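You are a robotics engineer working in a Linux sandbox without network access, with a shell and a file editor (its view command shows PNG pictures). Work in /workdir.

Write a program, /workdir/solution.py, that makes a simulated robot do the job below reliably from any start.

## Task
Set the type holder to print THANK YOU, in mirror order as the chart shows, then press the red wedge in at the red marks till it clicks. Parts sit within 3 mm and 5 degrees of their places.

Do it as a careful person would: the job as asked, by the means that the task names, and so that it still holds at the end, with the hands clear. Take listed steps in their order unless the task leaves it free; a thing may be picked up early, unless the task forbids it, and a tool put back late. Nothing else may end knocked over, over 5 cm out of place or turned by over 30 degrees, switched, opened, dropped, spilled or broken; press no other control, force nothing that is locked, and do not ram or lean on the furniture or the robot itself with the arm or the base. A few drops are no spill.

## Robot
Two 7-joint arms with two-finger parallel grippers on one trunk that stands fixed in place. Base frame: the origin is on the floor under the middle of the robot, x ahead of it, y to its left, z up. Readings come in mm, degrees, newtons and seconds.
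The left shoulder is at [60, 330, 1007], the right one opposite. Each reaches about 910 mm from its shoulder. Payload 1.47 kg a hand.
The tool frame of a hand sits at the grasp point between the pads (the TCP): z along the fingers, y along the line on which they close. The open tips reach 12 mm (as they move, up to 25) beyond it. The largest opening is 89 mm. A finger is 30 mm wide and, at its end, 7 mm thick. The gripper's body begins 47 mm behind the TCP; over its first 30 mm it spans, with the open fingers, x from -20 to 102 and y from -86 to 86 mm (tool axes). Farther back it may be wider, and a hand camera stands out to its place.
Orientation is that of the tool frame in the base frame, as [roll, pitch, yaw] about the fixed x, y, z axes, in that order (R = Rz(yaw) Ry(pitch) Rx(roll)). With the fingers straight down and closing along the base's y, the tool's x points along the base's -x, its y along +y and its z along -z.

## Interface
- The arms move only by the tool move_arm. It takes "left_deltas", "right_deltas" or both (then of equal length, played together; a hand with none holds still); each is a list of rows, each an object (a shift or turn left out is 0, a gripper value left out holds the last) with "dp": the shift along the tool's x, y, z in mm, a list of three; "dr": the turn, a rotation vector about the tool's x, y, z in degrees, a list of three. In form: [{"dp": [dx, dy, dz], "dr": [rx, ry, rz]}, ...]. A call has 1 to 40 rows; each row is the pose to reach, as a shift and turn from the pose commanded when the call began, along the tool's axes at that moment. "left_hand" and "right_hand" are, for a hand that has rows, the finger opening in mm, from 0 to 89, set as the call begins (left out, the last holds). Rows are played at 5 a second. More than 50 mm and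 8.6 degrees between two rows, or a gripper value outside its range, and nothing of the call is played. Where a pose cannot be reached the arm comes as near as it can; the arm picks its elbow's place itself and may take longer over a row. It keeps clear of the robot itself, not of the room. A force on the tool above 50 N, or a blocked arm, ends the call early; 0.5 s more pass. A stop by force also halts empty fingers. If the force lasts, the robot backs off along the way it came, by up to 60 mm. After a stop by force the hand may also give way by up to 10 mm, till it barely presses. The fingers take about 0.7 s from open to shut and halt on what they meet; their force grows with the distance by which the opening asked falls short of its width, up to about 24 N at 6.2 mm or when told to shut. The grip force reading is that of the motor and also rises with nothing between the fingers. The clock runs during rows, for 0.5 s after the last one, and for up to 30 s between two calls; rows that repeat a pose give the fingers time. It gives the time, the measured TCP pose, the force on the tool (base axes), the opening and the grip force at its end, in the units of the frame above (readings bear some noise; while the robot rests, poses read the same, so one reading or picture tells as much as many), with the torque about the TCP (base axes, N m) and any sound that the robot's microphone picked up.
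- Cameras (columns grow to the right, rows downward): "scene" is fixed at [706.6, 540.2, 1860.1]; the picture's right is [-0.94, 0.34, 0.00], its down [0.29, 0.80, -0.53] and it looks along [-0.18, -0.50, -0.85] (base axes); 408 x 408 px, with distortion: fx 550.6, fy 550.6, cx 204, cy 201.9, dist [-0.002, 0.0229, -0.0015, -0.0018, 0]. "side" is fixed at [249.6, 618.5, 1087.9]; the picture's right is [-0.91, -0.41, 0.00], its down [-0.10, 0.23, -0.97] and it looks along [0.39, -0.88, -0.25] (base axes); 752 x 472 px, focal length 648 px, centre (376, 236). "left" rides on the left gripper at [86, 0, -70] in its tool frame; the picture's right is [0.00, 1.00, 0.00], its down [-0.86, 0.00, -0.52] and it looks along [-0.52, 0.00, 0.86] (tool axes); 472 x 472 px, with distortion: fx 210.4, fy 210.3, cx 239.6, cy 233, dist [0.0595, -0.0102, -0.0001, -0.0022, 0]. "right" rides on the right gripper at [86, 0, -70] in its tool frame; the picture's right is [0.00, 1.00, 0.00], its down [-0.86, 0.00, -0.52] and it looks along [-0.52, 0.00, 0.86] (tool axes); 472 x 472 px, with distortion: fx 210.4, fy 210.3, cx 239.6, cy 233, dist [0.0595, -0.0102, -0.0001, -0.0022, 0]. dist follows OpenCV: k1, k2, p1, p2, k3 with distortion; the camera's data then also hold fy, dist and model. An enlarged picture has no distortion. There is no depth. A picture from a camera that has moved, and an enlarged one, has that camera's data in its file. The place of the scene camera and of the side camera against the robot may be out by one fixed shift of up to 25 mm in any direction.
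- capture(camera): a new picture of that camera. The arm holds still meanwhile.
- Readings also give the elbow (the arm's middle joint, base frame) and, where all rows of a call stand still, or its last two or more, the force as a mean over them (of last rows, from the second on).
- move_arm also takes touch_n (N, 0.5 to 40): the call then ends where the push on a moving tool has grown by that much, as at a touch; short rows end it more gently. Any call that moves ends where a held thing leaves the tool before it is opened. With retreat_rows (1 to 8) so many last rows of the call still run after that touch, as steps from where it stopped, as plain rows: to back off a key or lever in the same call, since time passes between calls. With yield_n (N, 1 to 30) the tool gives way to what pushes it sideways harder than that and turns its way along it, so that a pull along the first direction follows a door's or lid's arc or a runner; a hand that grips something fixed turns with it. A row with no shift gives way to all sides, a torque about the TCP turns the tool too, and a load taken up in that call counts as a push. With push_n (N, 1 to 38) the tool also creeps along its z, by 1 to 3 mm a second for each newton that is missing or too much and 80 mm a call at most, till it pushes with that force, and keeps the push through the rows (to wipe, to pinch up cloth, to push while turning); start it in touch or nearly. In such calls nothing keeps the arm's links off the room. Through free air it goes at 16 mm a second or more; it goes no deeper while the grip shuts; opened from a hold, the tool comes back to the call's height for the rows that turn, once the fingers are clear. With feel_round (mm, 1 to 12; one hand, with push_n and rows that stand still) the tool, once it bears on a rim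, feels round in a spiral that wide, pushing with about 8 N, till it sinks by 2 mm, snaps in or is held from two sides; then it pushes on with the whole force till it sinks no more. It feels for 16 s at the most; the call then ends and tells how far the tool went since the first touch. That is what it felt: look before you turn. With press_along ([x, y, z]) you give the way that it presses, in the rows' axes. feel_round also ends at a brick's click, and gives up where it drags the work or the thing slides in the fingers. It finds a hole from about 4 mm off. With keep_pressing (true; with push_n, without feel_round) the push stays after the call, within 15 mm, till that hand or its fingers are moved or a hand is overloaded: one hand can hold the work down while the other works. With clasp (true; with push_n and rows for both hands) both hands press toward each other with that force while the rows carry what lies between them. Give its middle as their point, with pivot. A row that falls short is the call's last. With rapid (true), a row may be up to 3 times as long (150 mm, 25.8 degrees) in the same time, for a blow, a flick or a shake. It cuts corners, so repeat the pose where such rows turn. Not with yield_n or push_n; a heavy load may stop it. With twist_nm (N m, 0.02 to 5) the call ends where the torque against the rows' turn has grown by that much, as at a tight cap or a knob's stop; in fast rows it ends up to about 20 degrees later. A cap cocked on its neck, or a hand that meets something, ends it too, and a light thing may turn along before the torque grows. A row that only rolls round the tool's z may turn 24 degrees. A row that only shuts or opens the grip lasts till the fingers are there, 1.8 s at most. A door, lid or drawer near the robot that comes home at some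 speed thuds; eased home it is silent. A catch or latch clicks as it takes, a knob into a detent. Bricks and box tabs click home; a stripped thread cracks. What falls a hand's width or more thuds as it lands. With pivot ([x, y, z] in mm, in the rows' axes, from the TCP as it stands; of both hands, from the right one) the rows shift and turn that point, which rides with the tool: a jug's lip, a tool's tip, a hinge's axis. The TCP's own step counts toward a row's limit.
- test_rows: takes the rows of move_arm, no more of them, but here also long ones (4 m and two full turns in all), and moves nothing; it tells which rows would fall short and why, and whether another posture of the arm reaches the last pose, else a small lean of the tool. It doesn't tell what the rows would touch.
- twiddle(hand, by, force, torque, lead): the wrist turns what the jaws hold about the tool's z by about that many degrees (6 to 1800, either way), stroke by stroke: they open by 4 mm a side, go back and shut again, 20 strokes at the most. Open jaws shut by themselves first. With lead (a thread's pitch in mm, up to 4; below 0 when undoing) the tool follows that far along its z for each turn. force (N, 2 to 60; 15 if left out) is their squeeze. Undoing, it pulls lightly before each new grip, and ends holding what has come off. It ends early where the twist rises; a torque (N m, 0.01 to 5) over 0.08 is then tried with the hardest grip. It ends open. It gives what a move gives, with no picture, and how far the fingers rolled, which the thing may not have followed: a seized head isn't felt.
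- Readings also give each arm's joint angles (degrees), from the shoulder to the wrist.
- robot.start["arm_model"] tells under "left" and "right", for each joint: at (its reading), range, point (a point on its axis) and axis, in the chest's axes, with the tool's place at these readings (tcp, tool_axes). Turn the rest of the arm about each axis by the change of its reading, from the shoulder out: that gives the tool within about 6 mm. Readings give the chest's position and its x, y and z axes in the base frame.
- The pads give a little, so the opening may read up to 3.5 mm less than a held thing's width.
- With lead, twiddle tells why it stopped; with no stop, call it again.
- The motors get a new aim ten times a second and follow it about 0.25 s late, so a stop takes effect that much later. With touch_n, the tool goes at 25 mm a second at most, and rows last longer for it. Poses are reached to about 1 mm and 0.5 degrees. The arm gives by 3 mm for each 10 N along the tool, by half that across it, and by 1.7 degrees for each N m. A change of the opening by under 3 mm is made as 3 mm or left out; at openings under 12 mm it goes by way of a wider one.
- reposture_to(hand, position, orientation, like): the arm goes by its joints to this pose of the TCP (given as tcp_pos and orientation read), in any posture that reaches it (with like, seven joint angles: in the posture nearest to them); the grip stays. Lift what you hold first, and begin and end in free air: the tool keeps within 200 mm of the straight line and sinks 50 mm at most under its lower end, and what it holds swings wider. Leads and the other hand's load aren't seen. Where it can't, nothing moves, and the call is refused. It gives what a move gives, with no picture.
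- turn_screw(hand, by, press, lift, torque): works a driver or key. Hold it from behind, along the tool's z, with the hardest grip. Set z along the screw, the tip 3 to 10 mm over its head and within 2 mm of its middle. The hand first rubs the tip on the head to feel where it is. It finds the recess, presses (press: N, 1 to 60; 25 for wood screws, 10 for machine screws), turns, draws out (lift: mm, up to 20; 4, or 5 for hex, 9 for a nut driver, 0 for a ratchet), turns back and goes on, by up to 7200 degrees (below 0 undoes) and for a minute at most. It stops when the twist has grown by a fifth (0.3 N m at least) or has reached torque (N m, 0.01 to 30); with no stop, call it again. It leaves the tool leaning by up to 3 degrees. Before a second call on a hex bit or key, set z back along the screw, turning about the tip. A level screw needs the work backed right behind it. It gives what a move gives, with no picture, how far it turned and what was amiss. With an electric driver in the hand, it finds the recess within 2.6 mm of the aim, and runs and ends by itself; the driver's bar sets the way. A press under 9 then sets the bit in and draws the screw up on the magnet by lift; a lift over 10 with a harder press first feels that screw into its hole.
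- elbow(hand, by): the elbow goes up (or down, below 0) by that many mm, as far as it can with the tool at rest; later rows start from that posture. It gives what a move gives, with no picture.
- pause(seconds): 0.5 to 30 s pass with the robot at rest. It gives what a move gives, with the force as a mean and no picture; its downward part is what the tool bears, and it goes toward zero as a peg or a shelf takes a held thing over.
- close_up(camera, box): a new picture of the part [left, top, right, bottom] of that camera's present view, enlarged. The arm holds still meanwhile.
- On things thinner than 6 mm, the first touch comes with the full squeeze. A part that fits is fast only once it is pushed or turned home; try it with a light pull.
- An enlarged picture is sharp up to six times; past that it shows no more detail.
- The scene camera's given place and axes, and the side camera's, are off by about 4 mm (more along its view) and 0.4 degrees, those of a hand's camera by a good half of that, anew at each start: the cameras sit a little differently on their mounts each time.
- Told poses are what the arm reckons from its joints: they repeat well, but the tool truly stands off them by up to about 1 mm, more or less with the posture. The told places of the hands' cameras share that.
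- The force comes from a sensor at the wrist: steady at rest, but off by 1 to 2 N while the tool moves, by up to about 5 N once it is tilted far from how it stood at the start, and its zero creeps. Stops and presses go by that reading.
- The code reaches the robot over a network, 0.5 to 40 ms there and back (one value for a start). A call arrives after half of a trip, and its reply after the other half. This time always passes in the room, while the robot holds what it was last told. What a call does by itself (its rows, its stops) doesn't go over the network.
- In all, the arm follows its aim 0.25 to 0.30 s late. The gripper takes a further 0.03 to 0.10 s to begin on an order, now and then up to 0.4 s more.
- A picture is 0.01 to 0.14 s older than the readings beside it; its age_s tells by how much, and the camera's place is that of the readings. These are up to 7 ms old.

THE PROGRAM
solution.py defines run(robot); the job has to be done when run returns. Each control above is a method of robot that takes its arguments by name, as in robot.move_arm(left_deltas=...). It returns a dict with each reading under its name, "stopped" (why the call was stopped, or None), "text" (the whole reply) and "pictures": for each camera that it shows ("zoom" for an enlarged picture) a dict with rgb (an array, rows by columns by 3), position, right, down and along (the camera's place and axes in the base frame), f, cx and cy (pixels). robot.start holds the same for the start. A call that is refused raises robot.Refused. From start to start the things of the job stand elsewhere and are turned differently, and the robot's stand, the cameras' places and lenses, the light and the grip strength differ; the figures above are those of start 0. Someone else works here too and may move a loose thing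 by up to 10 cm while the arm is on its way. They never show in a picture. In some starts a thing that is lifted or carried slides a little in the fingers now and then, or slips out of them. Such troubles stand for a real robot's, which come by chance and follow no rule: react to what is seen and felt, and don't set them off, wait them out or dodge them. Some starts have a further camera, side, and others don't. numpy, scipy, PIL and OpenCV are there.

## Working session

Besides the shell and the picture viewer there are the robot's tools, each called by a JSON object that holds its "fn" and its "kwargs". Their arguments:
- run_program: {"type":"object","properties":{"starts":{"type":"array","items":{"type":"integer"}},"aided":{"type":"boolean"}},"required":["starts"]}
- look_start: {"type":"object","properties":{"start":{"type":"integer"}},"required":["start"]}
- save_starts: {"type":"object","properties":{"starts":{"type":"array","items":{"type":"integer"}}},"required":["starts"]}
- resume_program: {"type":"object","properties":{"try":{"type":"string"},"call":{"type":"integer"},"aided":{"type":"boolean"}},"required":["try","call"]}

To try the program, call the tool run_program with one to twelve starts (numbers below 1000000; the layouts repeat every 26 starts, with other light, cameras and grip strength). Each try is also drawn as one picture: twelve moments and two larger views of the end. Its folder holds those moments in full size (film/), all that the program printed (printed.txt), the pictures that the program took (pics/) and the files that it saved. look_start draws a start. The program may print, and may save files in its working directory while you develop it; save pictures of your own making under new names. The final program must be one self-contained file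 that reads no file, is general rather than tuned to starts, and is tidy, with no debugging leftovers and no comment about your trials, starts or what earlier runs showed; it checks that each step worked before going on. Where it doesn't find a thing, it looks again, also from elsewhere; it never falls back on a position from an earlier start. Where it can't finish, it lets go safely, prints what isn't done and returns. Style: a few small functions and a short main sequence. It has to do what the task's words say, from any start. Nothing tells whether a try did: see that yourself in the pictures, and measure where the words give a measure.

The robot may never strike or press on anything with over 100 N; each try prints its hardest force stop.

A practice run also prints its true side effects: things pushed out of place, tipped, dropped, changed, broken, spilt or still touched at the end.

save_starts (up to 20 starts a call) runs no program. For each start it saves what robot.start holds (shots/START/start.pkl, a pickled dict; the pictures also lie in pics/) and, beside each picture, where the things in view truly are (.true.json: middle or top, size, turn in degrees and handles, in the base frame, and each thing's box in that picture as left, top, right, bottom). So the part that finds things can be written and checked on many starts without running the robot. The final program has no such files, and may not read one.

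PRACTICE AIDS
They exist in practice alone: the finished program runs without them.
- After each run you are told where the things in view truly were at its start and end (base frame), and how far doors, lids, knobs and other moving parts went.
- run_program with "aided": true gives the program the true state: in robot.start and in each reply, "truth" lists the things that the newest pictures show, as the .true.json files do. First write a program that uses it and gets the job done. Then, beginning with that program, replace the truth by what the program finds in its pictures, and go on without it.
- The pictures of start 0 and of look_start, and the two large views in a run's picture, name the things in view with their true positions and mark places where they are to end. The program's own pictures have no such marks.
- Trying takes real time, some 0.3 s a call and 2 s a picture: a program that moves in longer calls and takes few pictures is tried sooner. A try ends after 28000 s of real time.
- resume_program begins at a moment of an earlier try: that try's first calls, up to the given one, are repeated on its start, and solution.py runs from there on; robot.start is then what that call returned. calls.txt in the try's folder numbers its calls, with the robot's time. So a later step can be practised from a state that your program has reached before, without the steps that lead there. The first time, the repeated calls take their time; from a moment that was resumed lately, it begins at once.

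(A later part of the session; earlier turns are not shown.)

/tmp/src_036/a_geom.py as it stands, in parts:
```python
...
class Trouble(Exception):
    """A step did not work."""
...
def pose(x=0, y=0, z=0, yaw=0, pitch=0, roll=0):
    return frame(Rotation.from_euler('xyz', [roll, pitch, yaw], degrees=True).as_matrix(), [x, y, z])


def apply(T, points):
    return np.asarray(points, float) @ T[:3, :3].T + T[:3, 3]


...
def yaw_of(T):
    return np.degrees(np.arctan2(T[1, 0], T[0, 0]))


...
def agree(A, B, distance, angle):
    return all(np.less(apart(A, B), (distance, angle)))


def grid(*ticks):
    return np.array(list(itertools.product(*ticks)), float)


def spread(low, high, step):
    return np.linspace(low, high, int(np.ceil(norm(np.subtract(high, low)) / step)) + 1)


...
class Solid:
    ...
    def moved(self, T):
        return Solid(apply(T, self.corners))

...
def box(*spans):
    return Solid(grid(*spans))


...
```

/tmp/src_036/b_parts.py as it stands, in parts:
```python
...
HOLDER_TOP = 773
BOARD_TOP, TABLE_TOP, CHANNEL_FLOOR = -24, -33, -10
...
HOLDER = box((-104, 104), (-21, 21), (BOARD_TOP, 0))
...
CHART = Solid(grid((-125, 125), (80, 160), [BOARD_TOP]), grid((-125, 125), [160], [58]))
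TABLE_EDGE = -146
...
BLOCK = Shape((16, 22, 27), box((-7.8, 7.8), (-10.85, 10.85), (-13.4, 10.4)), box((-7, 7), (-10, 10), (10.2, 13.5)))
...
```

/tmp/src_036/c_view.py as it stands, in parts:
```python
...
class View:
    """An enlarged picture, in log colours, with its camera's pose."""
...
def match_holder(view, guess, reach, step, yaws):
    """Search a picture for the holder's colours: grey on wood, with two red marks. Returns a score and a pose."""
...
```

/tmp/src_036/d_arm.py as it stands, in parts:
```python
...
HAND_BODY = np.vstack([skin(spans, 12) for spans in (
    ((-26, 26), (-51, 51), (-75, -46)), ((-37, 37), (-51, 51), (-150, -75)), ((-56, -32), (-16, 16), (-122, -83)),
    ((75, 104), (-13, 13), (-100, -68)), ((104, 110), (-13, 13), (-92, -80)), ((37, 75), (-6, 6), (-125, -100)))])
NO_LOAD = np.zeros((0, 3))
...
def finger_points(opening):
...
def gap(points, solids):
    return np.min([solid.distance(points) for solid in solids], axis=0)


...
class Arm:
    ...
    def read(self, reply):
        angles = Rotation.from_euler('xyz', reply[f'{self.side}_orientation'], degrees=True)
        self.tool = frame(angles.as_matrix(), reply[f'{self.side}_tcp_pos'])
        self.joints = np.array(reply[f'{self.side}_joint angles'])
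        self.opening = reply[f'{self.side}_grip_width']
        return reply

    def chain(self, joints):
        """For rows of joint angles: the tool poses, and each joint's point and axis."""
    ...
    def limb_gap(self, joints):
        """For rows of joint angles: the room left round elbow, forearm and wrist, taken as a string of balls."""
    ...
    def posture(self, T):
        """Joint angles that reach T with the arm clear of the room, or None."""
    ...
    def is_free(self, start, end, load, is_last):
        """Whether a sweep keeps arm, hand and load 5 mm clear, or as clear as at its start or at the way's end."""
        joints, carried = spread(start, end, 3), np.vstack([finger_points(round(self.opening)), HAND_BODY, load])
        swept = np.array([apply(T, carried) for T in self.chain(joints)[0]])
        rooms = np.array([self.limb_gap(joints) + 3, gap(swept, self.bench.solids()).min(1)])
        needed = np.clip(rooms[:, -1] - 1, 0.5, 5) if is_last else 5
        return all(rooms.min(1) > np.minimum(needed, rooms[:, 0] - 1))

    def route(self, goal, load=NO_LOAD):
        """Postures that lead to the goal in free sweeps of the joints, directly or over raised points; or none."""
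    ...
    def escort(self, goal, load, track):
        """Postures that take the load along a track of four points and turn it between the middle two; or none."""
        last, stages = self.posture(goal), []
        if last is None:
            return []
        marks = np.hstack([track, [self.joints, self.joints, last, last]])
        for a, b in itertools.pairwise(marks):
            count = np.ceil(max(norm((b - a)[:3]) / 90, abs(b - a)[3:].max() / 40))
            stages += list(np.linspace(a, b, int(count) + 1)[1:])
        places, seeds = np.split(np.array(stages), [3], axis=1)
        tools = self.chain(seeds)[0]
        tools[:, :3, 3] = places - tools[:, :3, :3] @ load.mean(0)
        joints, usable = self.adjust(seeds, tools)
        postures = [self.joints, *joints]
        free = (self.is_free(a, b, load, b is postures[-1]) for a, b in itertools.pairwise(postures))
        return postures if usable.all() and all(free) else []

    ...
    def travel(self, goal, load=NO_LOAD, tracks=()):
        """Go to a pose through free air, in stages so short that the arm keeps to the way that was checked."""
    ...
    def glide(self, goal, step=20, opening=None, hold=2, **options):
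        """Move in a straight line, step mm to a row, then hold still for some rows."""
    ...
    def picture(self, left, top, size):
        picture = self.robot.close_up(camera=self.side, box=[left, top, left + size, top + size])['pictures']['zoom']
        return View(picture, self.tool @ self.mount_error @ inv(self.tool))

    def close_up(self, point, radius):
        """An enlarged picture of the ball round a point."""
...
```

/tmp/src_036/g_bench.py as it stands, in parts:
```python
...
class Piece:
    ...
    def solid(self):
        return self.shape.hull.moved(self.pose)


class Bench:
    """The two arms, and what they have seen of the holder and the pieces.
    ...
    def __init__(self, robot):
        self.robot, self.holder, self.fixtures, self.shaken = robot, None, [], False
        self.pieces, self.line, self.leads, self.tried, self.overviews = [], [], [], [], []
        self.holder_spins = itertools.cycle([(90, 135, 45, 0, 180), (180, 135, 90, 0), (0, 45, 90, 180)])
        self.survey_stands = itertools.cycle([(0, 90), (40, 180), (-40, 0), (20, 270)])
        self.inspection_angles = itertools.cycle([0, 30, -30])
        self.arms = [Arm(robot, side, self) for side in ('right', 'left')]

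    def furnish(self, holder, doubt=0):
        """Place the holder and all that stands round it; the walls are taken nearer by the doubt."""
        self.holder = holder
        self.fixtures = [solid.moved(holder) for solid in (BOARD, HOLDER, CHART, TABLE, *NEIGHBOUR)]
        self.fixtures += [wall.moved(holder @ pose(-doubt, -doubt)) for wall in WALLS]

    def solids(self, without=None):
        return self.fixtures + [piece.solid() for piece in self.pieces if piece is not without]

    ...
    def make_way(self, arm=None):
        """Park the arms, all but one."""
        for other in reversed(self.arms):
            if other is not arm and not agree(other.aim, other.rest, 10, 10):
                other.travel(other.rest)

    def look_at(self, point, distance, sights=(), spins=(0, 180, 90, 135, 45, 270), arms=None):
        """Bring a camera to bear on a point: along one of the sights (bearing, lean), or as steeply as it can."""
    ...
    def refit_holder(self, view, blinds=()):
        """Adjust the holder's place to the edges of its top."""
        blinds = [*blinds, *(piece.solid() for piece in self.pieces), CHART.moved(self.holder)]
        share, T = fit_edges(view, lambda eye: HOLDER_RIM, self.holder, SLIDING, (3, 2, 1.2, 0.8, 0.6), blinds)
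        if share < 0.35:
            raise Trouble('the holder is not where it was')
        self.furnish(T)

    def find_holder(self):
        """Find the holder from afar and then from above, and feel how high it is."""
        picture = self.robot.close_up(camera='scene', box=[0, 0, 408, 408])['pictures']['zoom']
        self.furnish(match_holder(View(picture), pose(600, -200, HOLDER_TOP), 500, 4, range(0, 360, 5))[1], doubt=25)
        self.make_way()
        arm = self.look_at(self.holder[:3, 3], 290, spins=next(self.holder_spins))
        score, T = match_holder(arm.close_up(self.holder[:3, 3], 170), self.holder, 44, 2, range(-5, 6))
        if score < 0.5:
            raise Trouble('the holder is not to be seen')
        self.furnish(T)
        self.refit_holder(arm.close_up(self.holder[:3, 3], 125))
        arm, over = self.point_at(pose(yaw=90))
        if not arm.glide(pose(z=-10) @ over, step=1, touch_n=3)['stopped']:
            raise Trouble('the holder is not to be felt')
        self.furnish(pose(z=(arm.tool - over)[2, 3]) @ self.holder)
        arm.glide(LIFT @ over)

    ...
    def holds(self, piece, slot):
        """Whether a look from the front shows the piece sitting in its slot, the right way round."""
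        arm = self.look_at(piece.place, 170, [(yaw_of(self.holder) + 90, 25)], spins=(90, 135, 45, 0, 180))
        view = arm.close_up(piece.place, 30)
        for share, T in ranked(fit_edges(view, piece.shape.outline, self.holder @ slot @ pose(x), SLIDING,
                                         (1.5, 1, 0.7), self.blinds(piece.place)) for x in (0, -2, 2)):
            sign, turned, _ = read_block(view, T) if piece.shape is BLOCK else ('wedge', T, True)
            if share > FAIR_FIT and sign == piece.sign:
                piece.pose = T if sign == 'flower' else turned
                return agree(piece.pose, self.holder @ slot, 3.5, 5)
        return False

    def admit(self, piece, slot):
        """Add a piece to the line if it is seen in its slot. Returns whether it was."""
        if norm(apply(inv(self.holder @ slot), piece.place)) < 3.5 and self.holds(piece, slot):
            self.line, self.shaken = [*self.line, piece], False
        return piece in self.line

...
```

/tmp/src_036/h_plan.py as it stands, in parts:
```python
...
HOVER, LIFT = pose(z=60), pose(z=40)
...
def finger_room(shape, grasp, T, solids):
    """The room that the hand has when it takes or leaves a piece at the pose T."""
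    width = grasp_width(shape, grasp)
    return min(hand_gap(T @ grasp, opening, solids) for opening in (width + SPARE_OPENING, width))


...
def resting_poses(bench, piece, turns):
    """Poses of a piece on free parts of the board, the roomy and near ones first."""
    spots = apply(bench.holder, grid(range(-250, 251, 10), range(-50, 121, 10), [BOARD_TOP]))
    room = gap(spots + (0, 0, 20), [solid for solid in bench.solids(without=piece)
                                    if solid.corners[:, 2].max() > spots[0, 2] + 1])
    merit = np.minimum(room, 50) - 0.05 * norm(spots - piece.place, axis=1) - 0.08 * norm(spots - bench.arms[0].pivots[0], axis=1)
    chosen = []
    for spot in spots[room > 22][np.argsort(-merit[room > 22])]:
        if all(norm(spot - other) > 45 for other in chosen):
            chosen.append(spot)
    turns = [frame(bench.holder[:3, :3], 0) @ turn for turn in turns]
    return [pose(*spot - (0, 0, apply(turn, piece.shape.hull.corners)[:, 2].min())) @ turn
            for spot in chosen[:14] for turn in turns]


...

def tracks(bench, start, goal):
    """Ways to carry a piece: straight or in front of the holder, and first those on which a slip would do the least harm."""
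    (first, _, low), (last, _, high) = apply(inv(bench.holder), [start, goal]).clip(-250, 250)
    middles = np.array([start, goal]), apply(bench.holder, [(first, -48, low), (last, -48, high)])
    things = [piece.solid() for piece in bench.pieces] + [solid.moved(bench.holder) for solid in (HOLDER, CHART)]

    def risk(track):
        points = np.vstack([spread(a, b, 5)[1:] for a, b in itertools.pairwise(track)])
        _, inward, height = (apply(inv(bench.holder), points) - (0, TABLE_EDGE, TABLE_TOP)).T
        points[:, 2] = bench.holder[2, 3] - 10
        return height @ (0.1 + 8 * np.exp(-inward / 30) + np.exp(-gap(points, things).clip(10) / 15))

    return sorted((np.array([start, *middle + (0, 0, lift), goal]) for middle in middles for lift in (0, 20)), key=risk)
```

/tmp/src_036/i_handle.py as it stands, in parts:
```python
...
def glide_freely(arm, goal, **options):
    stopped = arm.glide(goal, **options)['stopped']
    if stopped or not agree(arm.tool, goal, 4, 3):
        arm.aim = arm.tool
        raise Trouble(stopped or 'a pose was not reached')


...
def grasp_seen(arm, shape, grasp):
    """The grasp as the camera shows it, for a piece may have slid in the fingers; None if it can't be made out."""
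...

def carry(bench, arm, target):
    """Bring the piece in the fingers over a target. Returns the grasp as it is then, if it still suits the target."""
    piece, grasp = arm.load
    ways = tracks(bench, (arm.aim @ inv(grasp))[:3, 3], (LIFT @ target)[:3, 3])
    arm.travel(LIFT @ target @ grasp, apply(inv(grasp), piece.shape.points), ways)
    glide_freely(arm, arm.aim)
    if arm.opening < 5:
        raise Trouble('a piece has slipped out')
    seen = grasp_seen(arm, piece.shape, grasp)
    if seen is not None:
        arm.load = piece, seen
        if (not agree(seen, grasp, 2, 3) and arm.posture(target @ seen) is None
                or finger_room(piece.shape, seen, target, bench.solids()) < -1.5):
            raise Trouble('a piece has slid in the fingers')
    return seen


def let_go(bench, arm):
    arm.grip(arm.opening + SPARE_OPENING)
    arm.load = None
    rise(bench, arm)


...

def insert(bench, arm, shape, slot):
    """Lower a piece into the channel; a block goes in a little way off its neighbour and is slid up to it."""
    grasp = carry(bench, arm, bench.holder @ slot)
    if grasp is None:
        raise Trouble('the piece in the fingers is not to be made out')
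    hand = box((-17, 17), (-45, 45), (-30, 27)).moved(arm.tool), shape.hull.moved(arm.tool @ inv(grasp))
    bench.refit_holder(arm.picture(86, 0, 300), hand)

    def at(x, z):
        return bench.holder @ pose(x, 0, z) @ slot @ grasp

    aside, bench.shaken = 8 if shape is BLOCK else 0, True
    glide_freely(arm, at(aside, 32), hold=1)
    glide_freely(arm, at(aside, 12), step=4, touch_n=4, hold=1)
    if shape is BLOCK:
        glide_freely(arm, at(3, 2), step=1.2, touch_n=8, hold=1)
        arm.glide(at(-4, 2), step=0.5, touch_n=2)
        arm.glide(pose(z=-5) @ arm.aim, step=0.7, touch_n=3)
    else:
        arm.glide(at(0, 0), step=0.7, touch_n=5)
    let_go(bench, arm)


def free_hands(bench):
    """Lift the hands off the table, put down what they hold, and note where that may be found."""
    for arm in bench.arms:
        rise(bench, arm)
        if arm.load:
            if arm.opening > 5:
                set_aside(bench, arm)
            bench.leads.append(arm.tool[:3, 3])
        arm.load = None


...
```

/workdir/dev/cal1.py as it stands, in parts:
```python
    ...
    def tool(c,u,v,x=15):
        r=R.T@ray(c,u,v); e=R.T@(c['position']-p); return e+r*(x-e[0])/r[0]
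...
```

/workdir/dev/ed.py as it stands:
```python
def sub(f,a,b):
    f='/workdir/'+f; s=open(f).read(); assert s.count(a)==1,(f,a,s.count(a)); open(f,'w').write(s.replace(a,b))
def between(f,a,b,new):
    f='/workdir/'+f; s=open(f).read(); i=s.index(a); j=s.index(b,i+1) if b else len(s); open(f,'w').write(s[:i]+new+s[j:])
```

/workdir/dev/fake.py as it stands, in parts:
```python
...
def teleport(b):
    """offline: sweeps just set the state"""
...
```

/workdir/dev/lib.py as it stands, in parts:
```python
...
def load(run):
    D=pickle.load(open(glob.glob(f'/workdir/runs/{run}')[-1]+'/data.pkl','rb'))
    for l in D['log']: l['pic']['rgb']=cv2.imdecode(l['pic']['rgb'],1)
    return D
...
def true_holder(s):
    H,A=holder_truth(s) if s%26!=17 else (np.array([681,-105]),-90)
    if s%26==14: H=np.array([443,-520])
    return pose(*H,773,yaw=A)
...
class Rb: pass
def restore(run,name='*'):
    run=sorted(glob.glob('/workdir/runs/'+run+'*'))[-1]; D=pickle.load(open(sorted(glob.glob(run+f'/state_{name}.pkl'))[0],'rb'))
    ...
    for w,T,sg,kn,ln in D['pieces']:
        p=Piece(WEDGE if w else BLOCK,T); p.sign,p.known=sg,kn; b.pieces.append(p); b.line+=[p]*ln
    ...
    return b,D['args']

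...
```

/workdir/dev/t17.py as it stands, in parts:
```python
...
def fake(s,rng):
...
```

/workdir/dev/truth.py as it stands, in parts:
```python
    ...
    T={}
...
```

```bash
cd /workdir && export OMP_NUM_THREADS=1 && cat > dev/t42.py <<'E'
exec(open('/workdir/dev/lib.py').read())
b,a=restore('037_start316','6_travel'); arm=b.arms[0]
print(b.holder[:3,3],yaw_of(b.holder),arm.joints,arm.tool[:3,3],arm.opening)
print('posture rest',arm.posture(arm.rest),'aim',arm.posture(arm.aim),'gap now',arm.limb_gap(arm.joints[None]))
for T in (arm.aim,pose(z=45)@arm.aim,arm.ahead,arm.rest):
    j=arm.posture(T)
    if j is None: print(None); continue
    J=spread(arm.joints,j,3); carried=np.vstack([finger_points(round(arm.opening)),HAND_BODY]); sw=np.array([apply(T,carried) for T in arm.chain(J)[0]])
    print(j,arm.limb_gap(J)[::5].round(),gap(sw,b.solids()).min(1)[::5].round())
E
python3 dev/t42.py
```

```text
[ 644. -100.  773.] -90.00000000000001 [  49.3  -13.   -34.9  121.7   -8.    69.3 -162. ] [ 472.9 -248.4 1005.4] 88.8
posture rest [-16.31 -30.5   20.   133.5   10.33  75.7  -91.47] aim [  11.22  -10.52    0.    121.83   -0.08   68.81 -168.65] gap now [-26.61]
[  11.22  -10.52    0.    121.83   -0.08   68.81 -168.65] [-27. -17.  -7.   3.] [131. 130. 130. 130.]
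[  11.22  -11.26    0.    115.19   -0.07   76.19 -168.66] [-27. -18.  -8.   2.] [131. 129. 128. 129.]
[ 28.81  13.76   0.    89.86   0.01  76.38 -61.2 ] [-27. -10.   6.  21.  35.  48.  59.  69.] [131. 149. 174. 205. 240. 248. 246. 244.]
[-16.31 -30.5   20.   133.5   10.33  75.7  -91.47] [-27. -29. -28. -23. -13.  -0.  17.  37.] [131. 123. 120. 121. 128. 138. 139. 138.]
```

```bash
cd /workdir && export OMP_NUM_THREADS=1 && cat >> dev/t42.py <<'E'
print(a[0],arm.rest)
print(arm.route(arm.rest))
P=[arm.joints]+[arm.posture(T) for T in (arm.aim,arm.ahead,arm.rest)]
for i,j in itertools.combinations(range(4),2):
    J=spread(P[i],P[j],3); print(i,j,arm.is_free(P[i],P[j],NO_LOAD,j==3),arm.limb_gap(J).round(1))
E
python3 dev/t42.py | tail -n +7
```

```text
[[   0.     1.     0.   390. ]
 [   1.    -0.    -0.  -280. ]
 [   0.     0.    -1.  1026.9]
 [   0.     0.     0.     1. ]] [[   0.     1.     0.   390. ]
 [   1.    -0.    -0.  -280. ]
 [   0.     0.    -1.  1026.9]
 [   0.     0.     0.     1. ]]
[array([  49.3,  -13. ,  -34.9,  121.7,   -8. ,   69.3, -162. ]), array([  11.22,  -10.52,    0.  ,  121.83,   -0.08,   68.81, -168.65]), array([-16.31, -30.5 ,  20.  , 133.5 ,  10.33,  75.7 , -91.47])]
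0 1 True [-26.6 -24.8 -22.9 -20.9 -19.  -17.  -15.  -13.  -11.   -8.9  -6.9  -4.9  -2.8  -0.8   1.2   3.2   5.2   7.1   9. ]
0 2 True [-26.6 -23.2 -19.8 -16.5 -13.2  -9.9  -6.6  -3.4  -0.2   3.    6.1   9.2  12.3  15.3  18.3  21.2  24.1  26.9  29.7  32.4  35.1  37.8  40.3  42.9  45.3  47.8  50.1  52.4
  54.7  56.9  59.   61.1  63.1  65.   66.9  68.7  70.5  72.2  73.8  75.4]
0 3 False [-26.6 -27.4 -28.  -28.4 -28.8 -29.  -29.  -28.9 -28.7 -28.3 -27.7 -27.  -26.2 -25.1 -24.  -22.6 -21.1 -19.4 -17.6 -15.6 -13.5 -11.1  -8.7  -6.   -3.2  -0.3   2.9   6.1
   9.5  13.1  16.8  20.7  24.7  28.8  33.1  37.4  41.9  46.6  51.3  56.2]
1 2 True [ 9.   9.8 10.6 11.5 12.4 13.3 14.4 15.5 16.6 17.8 19.  20.3 21.6 23.  24.5 26.  27.5 29.1 30.7 32.4 34.2 35.9 37.8 39.6 41.6 43.5 45.5 47.6 49.7 51.8 54.  56.2 58.5
 60.8 63.1 65.5 67.9 70.4 72.9 75.4]
1 3 True [ 9.   9.   9.   9.2  9.5  9.9 10.4 11.  11.8 12.6 13.6 14.7 15.9 17.2 18.6 20.1 21.8 23.5 25.4 27.4 29.5 31.7 34.  36.4 38.9 41.5 44.3 47.1 50.  53.  56.2]
2 3 True [75.4 69.2 63.3 57.7 52.4 47.6 43.  38.9 35.1 31.8 28.9 26.3 24.2 22.6 21.4 20.6 20.3 20.4 20.9 22.  23.4 25.3 27.7 30.5 33.7 37.4 41.5 46.  50.9 56.2]
```

```bash
cd /workdir && cat dev/fake.py dev/t28.py; ls shots | wc -l; ls runs/*/start.pkl | wc -l; grep -h "^holder" runs/03[57]*/log.txt | head -3; python3 - <<'E'
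import pickle,glob,numpy as np
np.set_printoptions(precision=0,suppress=True,linewidth=170)
for f in sorted(glob.glob('/workdir/runs/037*/start.pkl'))+['/workdir/shots/4/start.pkl']:
    s=pickle.load(open(f,'rb')); print(f[-18:-10],np.array(s['right_joint angles']),np.array(s['right_tcp_pos']),np.array(s['left_joint angles']),np.array(s['left_tcp_pos']),np.array(s['chest position']))
E
```

```text
exec(open('/workdir/dev/lib.py').read())
src=open('/workdir/dev/t17.py').read(); exec(src[src.index('from multi'):src.index('def one')])
def teleport(b):
    """offline: sweeps just set the state"""
    def sweep(self,joints,T=None,halvings=0):
        self.trail.append((self.joints,joints)); self.joints=np.array(joints); self.aim=self.tool=self.chain(joints[None])[0][0]
    Arm.sweep=sweep
    def grip(self,o): self.opening=o
    Arm.grip=grip; Arm.calibrate=lambda self:True
    for a in b.arms: a.trail=[]; a.calibrated=True
    b.make_way()
def put(a,T):
    j=a.posture(T)
    if j is None: return False
    a.joints=j; a.aim=a.tool=T; return True
exec(open('/workdir/dev/fake.py').read())
def scene(seed,mode):
    rng=np.random.default_rng(seed); s=seed%26
    b=fake(s,rng); teleport(b); order=ORDER; k=rng.integers(12)
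    for i,(sign,slot) in enumerate(order[:k+1]):
        P=[p for p in b.pieces if p.sign==sign and p not in b.line]
        if not P:
            P=[Piece(WEDGE if sign=='wedge' else BLOCK,b.holder@pose(0,-50))]; P[0].sign=sign; P[0].known=True; b.pieces+=P
        p=P[0]
        if i<k: p.pose=b.holder@slot; b.line.append(p)
    home=apply(inv(b.holder),p.place); old=inv(b.holder)@p.pose
    for _ in range(1000):
        if mode=='drop':
            u=rng.uniform(); c=(1-u)*home[:2]+u*slot[:2,3]+rng.normal(0,25,2)
            R=pose(yaw=rng.uniform(0,360))@[pose(),pose(pitch=90),pose(pitch=90),pose(roll=90),pose(roll=180)][rng.integers(5)]
        else:
            a=rng.uniform(0,6.283); c=home[:2]+rng.uniform(30,100)*np.array([np.cos(a),np.sin(a)])
            R=pose(yaw=rng.uniform(0,360))@frame(old[:3,:3],0)
        if not(-310<c[0]<350 and -135<c[1]<240): continue
        d=BOARD.distance(np.array([*c,-28])); 
        if abs(c[0])<280 and -75<c[1]<165: lv=BOARD_TOP
        else: lv=TABLE_TOP
        T=b.holder@pose(*c,lv-apply(R,p.shape.hull.corners)[:,2].min()+0.01)@R
        pts=apply(T,p.shape.points); pts=pts[pts[:,2]>b.holder[2,3]+lv+3]
        if gap(pts,b.solids(without=p)).min()>(0.5 if mode=='drop' else 2.5): break
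    p.pose=T
    return b,p,b.holder@slot,s
def one(seed):
    b,p,slot,s=scene(seed,MODE); H=inv(b.holder); A=H@p.pose; t0=time.time()
    txt=f'{seed} L{s} {p.sign} {A[:2,3].round()} y{yaw_of(A):.0f} up{A[2,:3].round().astype(int)}'
    b.confirm=lambda *a:None
    try: b.inspect(p)
    except Trouble as e: txt+=' NOLOOK'
    for k in range(6):
        plan=plan_move(b,p,slot,True)
        if not plan: txt+=f' NOPLAN{k} near %.0f'%gap(p.place+(0,0,0),[q.solid() for q in b.pieces if q is not p]); break
        a,g,T=plan
        try:
            b.make_way(a); a.opening=grasp_width(p.shape,g)+9; a.travel(HOVER@p.pose@g); b.pieces.remove(p); a.opening-=9
            if not put(a,LIFT@p.pose@g): txt+=' NOLIFT'
            a.travel(LIFT@T@g,apply(inv(g),p.shape.points),tracks(b,(LIFT@p.pose)[:3,3],(LIFT@T)[:3,3]))
        except Trouble as e: txt+=' NOWAY '+str(e)[:20]; break
        put(a,HOVER@T@g); p.pose=T; b.pieces.append(p)
        if T is slot: break
    else: txt+=' NOEND'
    return txt+f' n{k+1} t{time.time()-t0:.0f}'
if __name__=='__main__':
    MODE=sys.argv[1]
    for r in Pool(2).imap(one,range(int(sys.argv[2]),int(sys.argv[3]))): print(r,flush=True)
27
65
holder [ 442.2 -520.7  773.1] -135.03412384604766
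holder [ 632.4 -205.   773. ] -90.00954382664402
holder [ 681.9 -105.5  773.1] -89.82445074192816
start312 [  28.  -22.   -8.  125.   -3.   77. -159.] [ 409. -217. 1051.] [  40.  -11.  -13.  123.   -3.   68. -152.] [ 438.  149. 1000.] [   0.   -0. 1007.]
start313 [-57. -30.  41. 129.  20.  76. 155.] [ 424. -375. 1021.] [  36.  -10.    3.  110.    1.   80. -140.] [ 387.   55. 1072.] [   0.    0. 1007.]
start314 [  20.  -24.   -3.  124.   -1.   81. -163.] [ 400. -234. 1071.] [  13.    2.   15.  110.   -1.   68. -152.] [493. 106. 993.] [   0.   -0. 1007.]
start315 [  38.  -34.  -20.  124.  -11.   88. -158.] [ 372. -277. 1098.] [  27.    2.    8.  106.   -0.   72. -145.] [ 460.   53. 1020.] [  -0.    0. 1007.]
start316 [  49.  -13.  -35.  122.   -8.   69. -162.] [ 473. -248. 1005.] [  30.   -7.   -1.  117.   -0.   69. -151.] [ 448.  116. 1009.] [   0.    0. 1007.]
start317 [  51.  -42.  -28.  126.  -19.   92. -152.] [ 353. -299. 1095.] [  29.    9.   12.   93.   -2.   78. -139.] [ 463.   -7. 1047.] [  -0.   -0. 1007.]
start318 [  22.  -22.   -9.  129.   -4.   72. -165.] [ 420. -258. 1020.] [  41.   -7.  -12.  119.   -2.   68. -150.] [447. 120. 998.] [   0.   -0. 1007.]
start319 [-61. -19.  41. 112.  13.  83. 157.] [ 460. -410. 1084.] [  24.    5.   13.  106.   -1.   69. -142.] [462.  32. 997.] [   0.    0. 1007.]
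start320 [  26.  -19.  -16.  122.   -5.   76. -168.] [ 445. -282. 1043.] [  61.  -24.  -23.  120.   -9.   82. -138.] [ 369.  131. 1074.] [  -0.    0. 1007.]
start321 [  35.  -20.  -13.  119.   -4.   81. -156.] [ 415. -204. 1075.] [  59.  -22.  -20.  119.   -7.   82. -139.] [ 372.  122. 1078.] [   0.    0. 1007.]
start322 [-55. -39.  38. 121.  22.  92. 157.] [ 395. -323. 1095.] [  36.  -10.    4.  109.    1.   80. -140.] [ 388.   53. 1078.] [   0.   -0. 1007.]
start323 [-75. -21.  49. 124.  17.  71. 147.] [ 446. -460. 1004.] [  26.    7.   13.   88.   -2.   85. -140.] [ 463.   12. 1091.] [  -0.   -0. 1007.]
/shots/4 [-60. -49.  45. 120.  33.  98. 158.] [ 388. -252. 1089.] [  27.   -6.    2.  117.    0.   69. -151.] [ 449.  111. 1005.] [  -0.   -0. 1007.]
```

{"fn": "save_starts", "kwargs": {"starts": [1000,1001,1002,1003,1004,1005,1006,1007,1008,1009,1010,1011,1012,1013,1014,1015,1016,1017,1018,1019]}}

```text
shots/1000: start.pkl, pics/000_scene.true.json, pics/000_right.true.json, pics/000_left.true.json, pics/000_side.true.json
shots/1001: start.pkl, pics/000_scene.true.json, pics/000_right.true.json, pics/000_left.true.json, pics/000_side.true.json
shots/1002: start.pkl, pics/000_scene.true.json, pics/000_right.true.json, pics/000_left.true.json, pics/000_side.true.json
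shots/1003: start.pkl, pics/000_scene.true.json, pics/000_right.true.json, pics/000_left.true.json, pics/000_side.true.json
shots/1004: start.pkl, pics/000_scene.true.json, pics/000_right.true.json, pics/000_left.true.json, pics/000_side.true.json
shots/1005: start.pkl, pics/000_scene.true.json, pics/000_right.true.json, pics/000_left.true.json, pics/000_side.true.json
shots/1006: start.pkl, pics/000_scene.true.json, pics/000_right.true.json, pics/000_left.true.json, pics/000_side.true.json
shots/1007: start.pkl, pics/000_scene.true.json, pics/000_right.true.json, pics/000_left.true.json, pics/000_side.true.json
shots/1008: start.pkl, pics/000_scene.true.json, pics/000_right.true.json, pics/000_left.true.json, pics/000_side.true.json
shots/1009: start.pkl, pics/000_scene.true.json, pics/000_right.true.json, pics/000_left.true.json, pics/000_side.true.json
shots/1010: start.pkl, pics/000_scene.true.json, pics/000_right.true.json, pics/000_left.true.json, pics/000_side.true.json
shots/1011: start.pkl, pics/000_scene.true.json, pics/000_right.true.json, pics/000_left.true.json, pics/000_side.true.json
shots/1012: start.pkl, pics/000_scene.true.json, pics/000_right.true.json, pics/000_left.true.json, pics/000_side.true.json
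shots/1013: start.pkl, pics/000_scene.true.json, pics/000_right.true.json, pics/000_left.true.json, pics/000_side.true.json
shots/1014: start.pkl, pics/000_scene.true.json, pics/000_right.true.json, pics/000_left.true.json, pics/000_side.true.json
shots/1015: start.pkl, pics/000_scene.true.json, pics/000_right.true.json, pics/000_left.true.json, pics/000_side.true.json
shots/1016: start.pkl, pics/000_scene.true.json, pics/000_right.true.json, pics/000_left.true.json, pics/000_side.true.json
shots/1017: start.pkl, pics/000_scene.true.json, pics/000_right.true.json, pics/000_left.true.json, pics/000_side.true.json
shots/1018: start.pkl, pics/000_scene.true.json, pics/000_right.true.json, pics/000_left.true.json, pics/000_side.true.json
shots/1019: start.pkl, pics/000_scene.true.json, pics/000_right.true.json, pics/000_left.true.json, pics/000_side.true.json
```

```bash
cd /workdir && sed -n '/^from multi/,/^def one/p' dev/t17.py; cat dev/truth.py
```

```text
from multiprocessing import Pool
class Rb: pass
def fake(s,rng):
    r=Rb(); r.start=pickle.load(open(f'/workdir/shots/{s}/start.pkl','rb')); b=Bench(r); H=true_holder(s); b.furnish(H); seen=set()
    for t in start_truth(s):
        n=t['name']
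        if 'block' not in n and 'wedge' not in n: continue
        n=n.replace('letter ','').replace(' block','').replace('red ',''); n=n.upper() if len(n)==1 else n
        if n in 'SRE': continue
        lo,hi=t['foot_top_z']; h=hi-lo
        if n=='wedge': R=pose(yaw=rng.uniform(0,360))@pose(pitch=90); z=lo+6
        elif t['tilt']==0: R=pose(yaw=t['yaw']); z=lo+13.5
        elif h<18: R=pose(yaw=rng.uniform(0,360))@pose(pitch=90); z=lo+7.8
        elif h<24: R=pose(yaw=rng.uniform(0,360))@pose(roll=90); z=lo+10.85
        else: R=pose(yaw=rng.uniform(0,360))@pose(pitch=90); z=lo+7.8
        p=Piece(WEDGE if n=='wedge' else BLOCK,pose(*t['centre'][:2],z)@R); p.sign=n; p.known=True; b.pieces.append(p)
    for n,x,y in (('S',-156,15),('R',-156,70),('E',-252,15)):
        p=Piece(BLOCK,H@pose(x,y,BOARD_TOP+13.5)); p.sign=n; b.pieces.append(p)
    return b
def one(s):
import json,glob,numpy as np
def start_truth(s):
    T={}
    for f in glob.glob(f'/workdir/shots/{s%26}/pics/*.true.json'):
        for t in json.load(open(f))['things']: T[(t['name'],tuple(t['centre']))]=t
    return list(T.values())
def holder_truth(s):
    T=start_truth(s); d={t['name']:t for t in T}
    if s%26==14: 
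        w=min([t for t in T if t['name']=='cream washer'],key=lambda t:t['centre'][1]); a=np.radians(-135)
        X=np.array([np.cos(a),np.sin(a)]); Y=np.array([-X[1],X[0]])
        return np.array(w['centre'][:2])+365*X+89*Y,-135
    if 'type holder' in d: return np.array(d['type holder']['centre'][:2]),-90
    if 'letter s block' in d: return np.array(d['letter s block']['centre'][:2])-[15,156],-90
    if 'letter e block' in d: return np.array(d['letter e block']['centre'][:2])-[15,252],-90
    w=min([t for t in T if t['name']=='cream washer'],key=lambda t:t['centre'][1]); return np.array(w['centre'][:2])+[89,-365],-90
```

```bash
cd /workdir && export OMP_NUM_THREADS=1 && cat > dev/t43.py <<'E'
exec(open('/workdir/dev/fake.py').read())
import re
F={int(re.findall(r'(\d+)/start.pkl',f)[0]):f for f in glob.glob('/workdir/runs/*/start.pkl')+glob.glob('/workdir/shots/*/start.pkl')}
def one(s):
    st=pickle.load(open(F[s],'rb')); H=true_holder(s%26); rng=np.random.default_rng(s); out=[]; err=None
    if 'pictures' in st:
        sc,E=match_holder(View(st['pictures']['scene']), pose(600, -200, HOLDER_TOP), 500, 4, range(0, 360, 5)); err=(round(sc,2),(E-H)[:2,3].round(),round(yaw_of(inv(H)@E)))
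    for k in range(4):
        E=pose(*rng.uniform(-20,20,2))@H; row=[]
        for park,doubt in ((1,25),(0,25),(0,12)):
            r=Rb(); r.start=st; b=Bench(r); b.furnish(E,doubt); mw=b.make_way; b.make_way=lambda *a:None; teleport(b); b.make_way=mw
            try:
                if park: b.make_way()
                a=b.look_at(b.holder[:3,3],290,spins=(90,135,45,0,180)); b.furnish(H); g=99
                for x in b.arms:
                    for i,(p,q) in enumerate(x.trail):
                        G=x.limb_gap(spread(p,q,3)); g=min(g,G.min()-min(0,x.limb_gap(x.trail[0][0][None])[0]))
                row.append(f'{a.side[0]}{g:.0f}')
            except Trouble as e: row.append('FAIL')
        out.append(row)
    return s,err,out
R=Pool(2).map(one,sorted(F))
A=np.array([r[2] for r in R]).reshape(-1,3); print(len(A),'fail',(A=='FAIL').sum(0),'left',np.char.startswith(A,'l').sum(0))
for c in range(3): g=np.array([int(x[1:]) for x in A[:,c] if x!='FAIL']); print(c,np.percentile(g,[0,1,5,50]))
for r in R:
    if any('FAIL' in x[1:] for x in r[2]): print(r)
print([r[1] for r in R if r[1] and (abs(r[1][1]).max()>16 or r[1][2] or r[1][0]<0.45)])
E
time python3 dev/t43.py
```

```text
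368 fail [6 0 0] left [38 11  0]
0 [ 0.  0.  0. 23.]
1 [ 0.  0.  0. 20.]
2 [ 0.  0.  0. 19.]
[(0.9, array([  1., -23.]), 0), (0.9, array([  3., -21.]), 0), (0.91, array([ 13., -19.]), 0), (0.9, array([ -7., -19.]), 0), (0.86, array([ -5., -23.]), 0), (0.89, array([  9., -35.]), 0), (0.9, array([-16., -28.]), 0), (0.9, array([ -9., -23.]), 0), (0.91, array([  1., -23.]), 0), (0.88, array([ 11., -27.]), 0), (0.89, array([  1., -43.]), 0), (0.89, array([ 17., -31.]), 0), (0.89, array([ -3., -27.]), 0)]
real	6m54.396s
user	12m53.315s
sys	0m20.546s
```

```bash
cd /workdir && export OMP_NUM_THREADS=1 && python3 - <<'E'
exec(open('/workdir/dev/ed.py').read())
# start
sub('src/g_bench.py','''        self.holder_spins = itertools.cycle([(90, 135, 45, 0, 180), (180, 135, 90, 0), (0, 45, 90, 180)])
''','''        self.holder_looks = itertools.cycle([(25, (90, 135, 45, 0, 180)), (12, (180, 135, 90, 0)), (0, (0, 45, 90, 180))])
''')
sub('src/g_bench.py','''        self.furnish(match_holder(View(picture), pose(600, -200, HOLDER_TOP), 500, 4, range(0, 360, 5))[1], doubt=25)
        self.make_way()
        arm = self.look_at(self.holder[:3, 3], 290, spins=next(self.holder_spins))
        score, T = match_holder(arm.close_up(self.holder[:3, 3], 170), self.holder, 44, 2, range(-5, 6))
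''','''        doubt, spins = next(self.holder_looks)
        self.furnish(match_holder(View(picture), pose(600, -200, HOLDER_TOP), 500, 4, range(0, 360, 5))[1], doubt)
        arm = self.look_at(self.holder[:3, 3], 290, spins=spins)
        score, T = match_holder(arm.close_up(self.holder[:3, 3], 180), self.holder, 60, 2, range(-5, 6))
''')
# line
sub('src/g_bench.py','''                return agree(piece.pose, self.holder @ slot, 3.5, 5)''','''                return agree(piece.pose, self.holder @ slot, 3.5, 10)''')
sub('src/g_bench.py','''            self.line, self.shaken = [*self.line, piece], False
''','''            self.line, self.shaken, piece.pose = [*self.line, piece], False, self.holder @ slot
''')
between('src/i_handle.py','def carry(','def let_go(','''def carry(bench, arm, target, height):
    """Bring the piece in the fingers to a height over a target. Returns whether its grasp still suits the target."""
    piece, grasp = arm.load
    ways = tracks(bench, arm.aim @ inv(grasp), target, height)
    arm.travel(pose(z=height) @ target @ grasp, apply(inv(grasp), piece.shape.points), ways)
    glide_freely(arm, arm.aim)
    if arm.opening < 5:
        raise Trouble('a piece has slipped out')
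    seen = grasp_seen(arm, piece.shape, grasp)
    suits = (seen is not None and (agree(seen, grasp, 2, 3) or arm.posture(target @ seen) is not None)
             and finger_room(piece.shape, seen, target, bench.solids()) > -1.5)
    arm.load = piece, seen if suits else grasp
    return suits


''')
sub('src/i_handle.py','''    carry(bench, arm, target)
    goal = target @ arm.load[1]
    glide_freely(arm, pose(z=20) @ goal, hold=1)
''','''    carry(bench, arm, target, 20)
    goal = target @ arm.load[1]
    glide_freely(arm, pose(z=18) @ goal, hold=1)
''')
between('src/i_handle.py','def insert(','def free_hands(','''def insert(bench, arm, shape, slot):
    """Lower a piece into the channel, a little way off the line, and bring it up to the line."""
    if not carry(bench, arm, bench.holder @ slot, 40):
        raise Trouble('a piece has slid in the fingers')
    grasp, bench.shaken = arm.load[1], True
    hand = box((-17, 17), (-45, 45), (-30, 27)).moved(arm.tool), shape.hull.moved(arm.tool @ inv(grasp))
    bench.refit_holder(arm.picture(86, 0, 300), hand)

    def at(x, z):
        return bench.holder @ pose(x, 0, z) @ slot @ grasp

    glide_freely(arm, at(8, 32), hold=1)
    if shape is BLOCK:
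        glide_freely(arm, at(8, 12), step=4, touch_n=4, hold=1)
        glide_freely(arm, at(3, 2), step=1.2, touch_n=8, hold=1)
        arm.glide(at(-4, 2), step=0.5, touch_n=3.2)
        arm.glide(pose(z=-5) @ arm.aim, step=0.7, touch_n=3.5)
    else:
        glide_freely(arm, at(0.5, 12), step=3, touch_n=6, hold=1)
        arm.glide(at(0, 0), step=0.7, touch_n=5)
    let_go(bench, arm)


''')
# tipping low and away from the edge
sub('src/h_plan.py','''    """Poses of a piece on free parts of the board, the roomy and near ones first."""
    spots = apply(bench.holder, grid(range(-250, 251, 10), range(-50, 121, 10), [BOARD_TOP]))
''','''    """Poses of a piece on free parts of the board; first those that are roomy, near, and far from the table's edge."""
    places = grid(range(-250, 251, 10), range(-50, 121, 10), [BOARD_TOP])
    spots = apply(bench.holder, places)
''')
sub('src/h_plan.py','''    merit = np.minimum(room, 50) - 0.05 * norm(spots - piece.place, axis=1) - 0.08 * norm(spots - bench.arms[0].pivots[0], axis=1)
''','''    merit = (np.minimum(room, 50) + 0.25 * np.minimum(places[:, 1], 20)
             - 0.05 * norm(spots - piece.place, axis=1) - 0.08 * norm(spots - bench.arms[0].pivots[0], axis=1))
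''')
between('src/h_plan.py','def tracks(','','''def tracks(bench, T, target, height):
    """Ways to carry a piece from the pose T to a height over a target, first those on which a slip would do least harm.

    They run straight or in front of the holder. Their rows hold a point, and how much of the turn is done there.
    A piece that is tipped would tumble far, so that is best done last, close over the target.
    """
    start, over, end = T[:3, 3], (LIFT @ target)[:3, 3], target[:3, 3] + (0, 0, height)
    (first, _, low), (last, _, high) = apply(inv(bench.holder), [start, over]).clip(-250, 250)
    middles = np.array([start, over]), apply(bench.holder, [(first, -48, low), (last, -48, high)])
    things = [piece.solid() for piece in bench.pieces] + [solid.moved(bench.holder) for solid in (HOLDER, CHART)]

    def risk(path):
        points = np.vstack([spread(a, b, 5)[1:] for a, b in itertools.pairwise(path)])
        _, inward, fall = (apply(inv(bench.holder), points) - (0, TABLE_EDGE, TABLE_TOP)).T
        points[:, 2] = bench.holder[2, 3] - 10
        return fall @ (0.1 + 8 * np.exp(-inward / 30) + np.exp(-gap(points, things).clip(10) / 15))

    paths = sorted(([start, *middle + (0, 0, lift), over, end, end] for middle in middles for lift in (0, 20)), key=risk)
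    turns = [(0, 0, 0, 0, 0, 1)] * int(T[2, :3] @ target[2, :3] < 0.9) + [(0, 0, 1, 1, 1, 1)]
    return [np.column_stack([path, turn]) for turn in turns for path in paths]
''')
sub('src/d_arm.py','''        """Postures that take the load along a track of four points and turn it between the middle two; or none."""''','''        """Postures that take the load along a track to the goal; or none."""''')
sub('src/d_arm.py','''        marks = np.hstack([track, [self.joints, self.joints, last, last]])
''','''        marks = np.hstack([track[:, :3], self.joints + track[:, 3:] * (last - self.joints)])
''')
sub('dev/t28.py',"a.travel(LIFT@T@g,apply(inv(g),p.shape.points),tracks(b,(LIFT@p.pose)[:3,3],(LIFT@T)[:3,3]))","""h=40 if T is slot else 20; W=tracks(b,LIFT@p.pose,T,h); ld=apply(inv(g),p.shape.points)
            k0=next((i for i,w in enumerate(W) if a.escort(pose(z=h)@T@g,ld,w)),-1); txt+=f' [{a.side[0]}{(H@T)[:2,3].round().astype(int)} {k0}/{len(W)}]'
            a.travel(pose(z=h)@T@g,ld,W)""")
E
(python3 dev/t28.py drop 0 60 > /tmp/mc1.txt; cat /tmp/mc1.txt | sed 's/  */ /g; s/\. / /g; s/\.\]/]/g' | cut -c1-130)
```

```text
0 L0 O [-64 -46] y-165 up[0 0 1] [r[160 20] 0/4] [r[-54 0] 0/4] n2 t13
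1 L1 T [-20 -61] y152 up[ 0 0 -1] [r[160 20] 5/8] [r[250 -30] -1/8] [r[58 0] 0/4] n3 t19
2 L2 heart [193 13] y68 up[ 0 0 -1] [r[160 -20] 4/8] [r[170 20] 6/8] [r[-22 0] 0/4] n3 t18
3 L3 O [-73 37] y141 up[ 0 0 -1] [r[160 20] 0/4] [r[160 20] 4/8] [r[160 20] 6/8] [r[-54 0] 0/4] n4 t20
4 L4 flower [ 96 -41] y136 up[-1 0 0] [r[160 20] 0/4] [r[160 20] 0/8] [r[74 0] 0/4] n3 t7
5 L5 K [-143 189] y-125 up[0 1 0] NOPLAN0 near 108 n1 t21
6 L6 A [-17 57] y-54 up[ 0 0 -1] [r[160 -30] 0/8] [r[170 20] 6/8] [r[26 0] 0/4] n3 t27
7 L7 N [ -1 -47] y-4 up[-1 0 0] [r[160 20] 0/4] [r[160 20] 6/8] [r[10 0] 0/4] n3 t7
8 L8 O [156 19] y87 up[ 0 0 -1] [r[160 20] -1/8] [r[210 20] 6/8] [r[-54 0] 0/4] n3 t15
9 L9 U [236 -0] y-78 up[0 0 1] [r[-70 0] 0/4] n1 t1
10 L10 T [-201 69] y153 up[-1 0 0] [l[-220 80] 0/8] [r[160 10] 0/8] [r[58 0] 0/4] n3 t18
11 L11 T [-79 39] y-26 up[-1 0 0] [r[240 20] 1/4] [r[210 -20] -1/8] [r[58 0] 0/4] n3 t17
12 L12 O [ 1 -90] y41 up[0 0 1] [r[-54 0] 0/4] n1 t1
13 L13 T [-54 -56] y-5 up[ 0 0 -1] [r[160 30] 5/8] [r[160 30] 0/8] [r[58 0] 0/4] n3 t18
14 L14 U [-169 -66] y108 up[-1 0 0] [r[160 20] 4/8] [r[-70 0] 0/4] n2 t3
15 L15 O [-27 -36] y124 up[0 0 1] [r[160 20] 0/4] [r[-54 0] 0/4] n2 t9
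16 L16 N [128 31] y-111 up[-1 0 0] [r[160 20] 0/8] [r[160 20] 4/8] [r[10 0] 0/4] n3 t23
17 L17 K [-137 -71] y-140 up[-1 0 0] [r[160 20] 0/8] [r[-6 0] 0/4] n2 t3
18 L18 flower [269 68] y-128 up[-1 0 0] [r[210 20] 0/4] [r[210 20] 4/8] [r[74 0] 0/4] n3 t17
19 L19 heart [ -6 -59] y-101 up[ 0 0 -1] [r[160 20] 4/8] [r[160 20] 0/8] [r[-22 0] 0/4] n3 t10
20 L20 Y [-286 -117] y162 up[-1 0 0] [l[-170 -50] 0/8] [r[-38 0] 1/4] n2 t8
21 L21 K [-181 79] y152 up[0 1 0] [r[160 20] 0/4] [r[160 20] 4/8] [r[-6 0] 0/4] n3 t10
22 L22 A [-180 -43] y-4 up[0 0 1] [r[26 0] 1/4] n1 t2
23 L23 Y [ -56 -115] y140 up[-1 0 0] [r[160 -10] 7/8] [r[-38 0] 0/4] n2 t6
24 L24 T [-41 44] y-155 up[-1 0 0] [r[160 20] 1/4] [r[160 20] 0/8] [r[58 0] 0/4] n3 t10
25 L25 O [23 35] y-84 up[0 0 1] [r[160 -20] 0/4] [r[-54 0] 0/4] n2 t4
26 L0 T [-71 -49] y-160 up[ 0 0 -1] [r[160 20] 1/4] [r[160 20] -1/8] [r[170 -30] 4/8] [r[58 0] 0/4] n4 t63
27 L1 O [206 124] y-76 up[-1 0 0] [r[170 20] 4/8] [r[-54 0] 0/4] n2 t5
28 L2 T [ -8 -38] y-11 up[ 0 0 -1] [r[160 20] 5/8] [r[160 20] 0/8] [r[58 0] 0/4] n3 t16
29 L3 O [-50 -46] y142 up[-1 0 0] [r[160 20] 0/4] [r[160 20] 6/8] [r[-54 0] 0/4] n3 t6
30 L4 T [-159 127] y-48 up[-1 0 0] [l[160 20] -1/4] [r[160 20] 0/8] [r[58 0] 0/4] n3 t19
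31 L5 N [201 -4] y18 up[0 1 0] [r[200 20] -1/8] [r[10 0] 0/4] n2 t6
32 L6 Y [-239 -123] y-141 up[-1 0 0] [r[150 20] -1/8] [r[-38 0] 0/4] n2 t10
33 L7 T [-173 -43] y-88 up[ 0 0 -1] [r[160 20] 7/8] [r[210 -40] -1/8] [r[58 0] 0/4] n3 t14
34 L8 U [-73 -41] y-43 up[-1 0 0] [r[160 20] 0/4] [r[160 20] 6/8] [r[-70 0] 0/4] n3 t8
35 L9 wedge [126 -5] y163 up[ 0 0 -1] [r[160 20] 0/4] [r[160 20] 0/8] [r[170 -30] 5/8] [r[88 0] 0/4] n4 t67
36 L10 wedge [130 44] y89 up[0 1 0] [r[160 20] 0/8] [r[88 0] 0/4] n2 t6
37 L11 A [ -5 -50] y7 up[-1 0 0] [r[230 20] 4/8] [r[220 -30] -1/8] [r[26 0] 0/4] n3 t15
38 L12 K [54 57] y102 up[0 1 0] [r[180 20] 6/8] [r[-6 0] 0/4] n2 t5
39 L13 O [ 274 -102] y-120 up[-1 0 0] [r[150 10] 4/8] [r[-54 0] 0/4] n2 t4
40 L14 K [ -3 -63] y40 up[ 0 0 -1] [r[160 20] 5/8] [r[160 20] 0/8] [r[-6 0] 0/4] n3 t11
41 L15 Y [-193 -95] y-50 up[-1 0 0] [r[160 20] 4/8] [r[-38 0] 0/4] n2 t5
42 L16 U [59 48] y-77 up[0 1 0] [r[230 70] 0/4] [r[230 70] 4/8] [r[-70 0] 0/4] n3 t11
43 L17 N [ 85 -47] y-16 up[-1 0 0] [r[160 20] 5/8] [r[10 0] 0/4] n2 t5
44 L18 A [-50 -53] y-16 up[-1 0 0] [r[150 20] 4/8] [r[26 0] 0/4] n2 t5
45 L19 H [132 -29] y-79 up[-1 0 0] [r[160 20] -1/8] [r[42 0] 0/4] n2 t6
46 L20 O [185 53] y31 up[0 0 1] [r[-54 0] 0/4] n1 t1
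47 L21 K [-212 78] y72 up[-1 0 0] [r[160 20] 0/4] [r[160 20] 6/8] [r[-6 0] 0/4] n3 t7
48 L22 K [-244 -41] y65 up[0 0 1] [r[-6 0] 0/4] n1 t2
49 L23 flower [-86 -48] y-39 up[0 0 1] [r[-86 0] 0/4] n1 t1
50 L24 H [135 73] y-127 up[ 0 0 -1] [r[160 20] -1/8] [r[160 -30] 4/8] [r[42 0] 0/4] n3 t16
51 L25 heart [238 87] y-3 up[0 1 0] [r[220 -20] 5/8] [r[-22 0] 0/4] n2 t8
52 L0 heart [79 65] y-49 up[0 0 1] [r[-22 0] 0/4] n1 t1
53 L1 H [127 18] y-83 up[0 1 0] [r[160 20] 0/4] [r[160 20] 5/8] [r[42 0] 0/4] n3 t17
54 L2 N [308 109] y171 up[-1 0 0] [r[250 20] 0/8] [r[10 0] 0/4] n2 t3
55 L3 O [-83 -41] y-106 up[-1 0 0] [r[160 20] 5/8] [r[-54 0] 0/4] n2 t5
56 L4 heart [122 -62] y-54 up[0 0 1] [r[-22 0] 0/4] n1 t2
57 L5 flower [ 42 -40] y-170 up[-1 0 0] [r[160 20] 1/4] [r[160 20] 0/8] [r[74 0] 0/4] n3 t11
58 L6 A [-18 42] y50 up[-1 0 0] [r[160 20] 0/4] [r[160 20] 4/8] [r[26 0] 0/4] n3 t22
59 L7 A [-164 -87] y2 up[0 0 1] [r[26 0] 1/4] n1 t2
```

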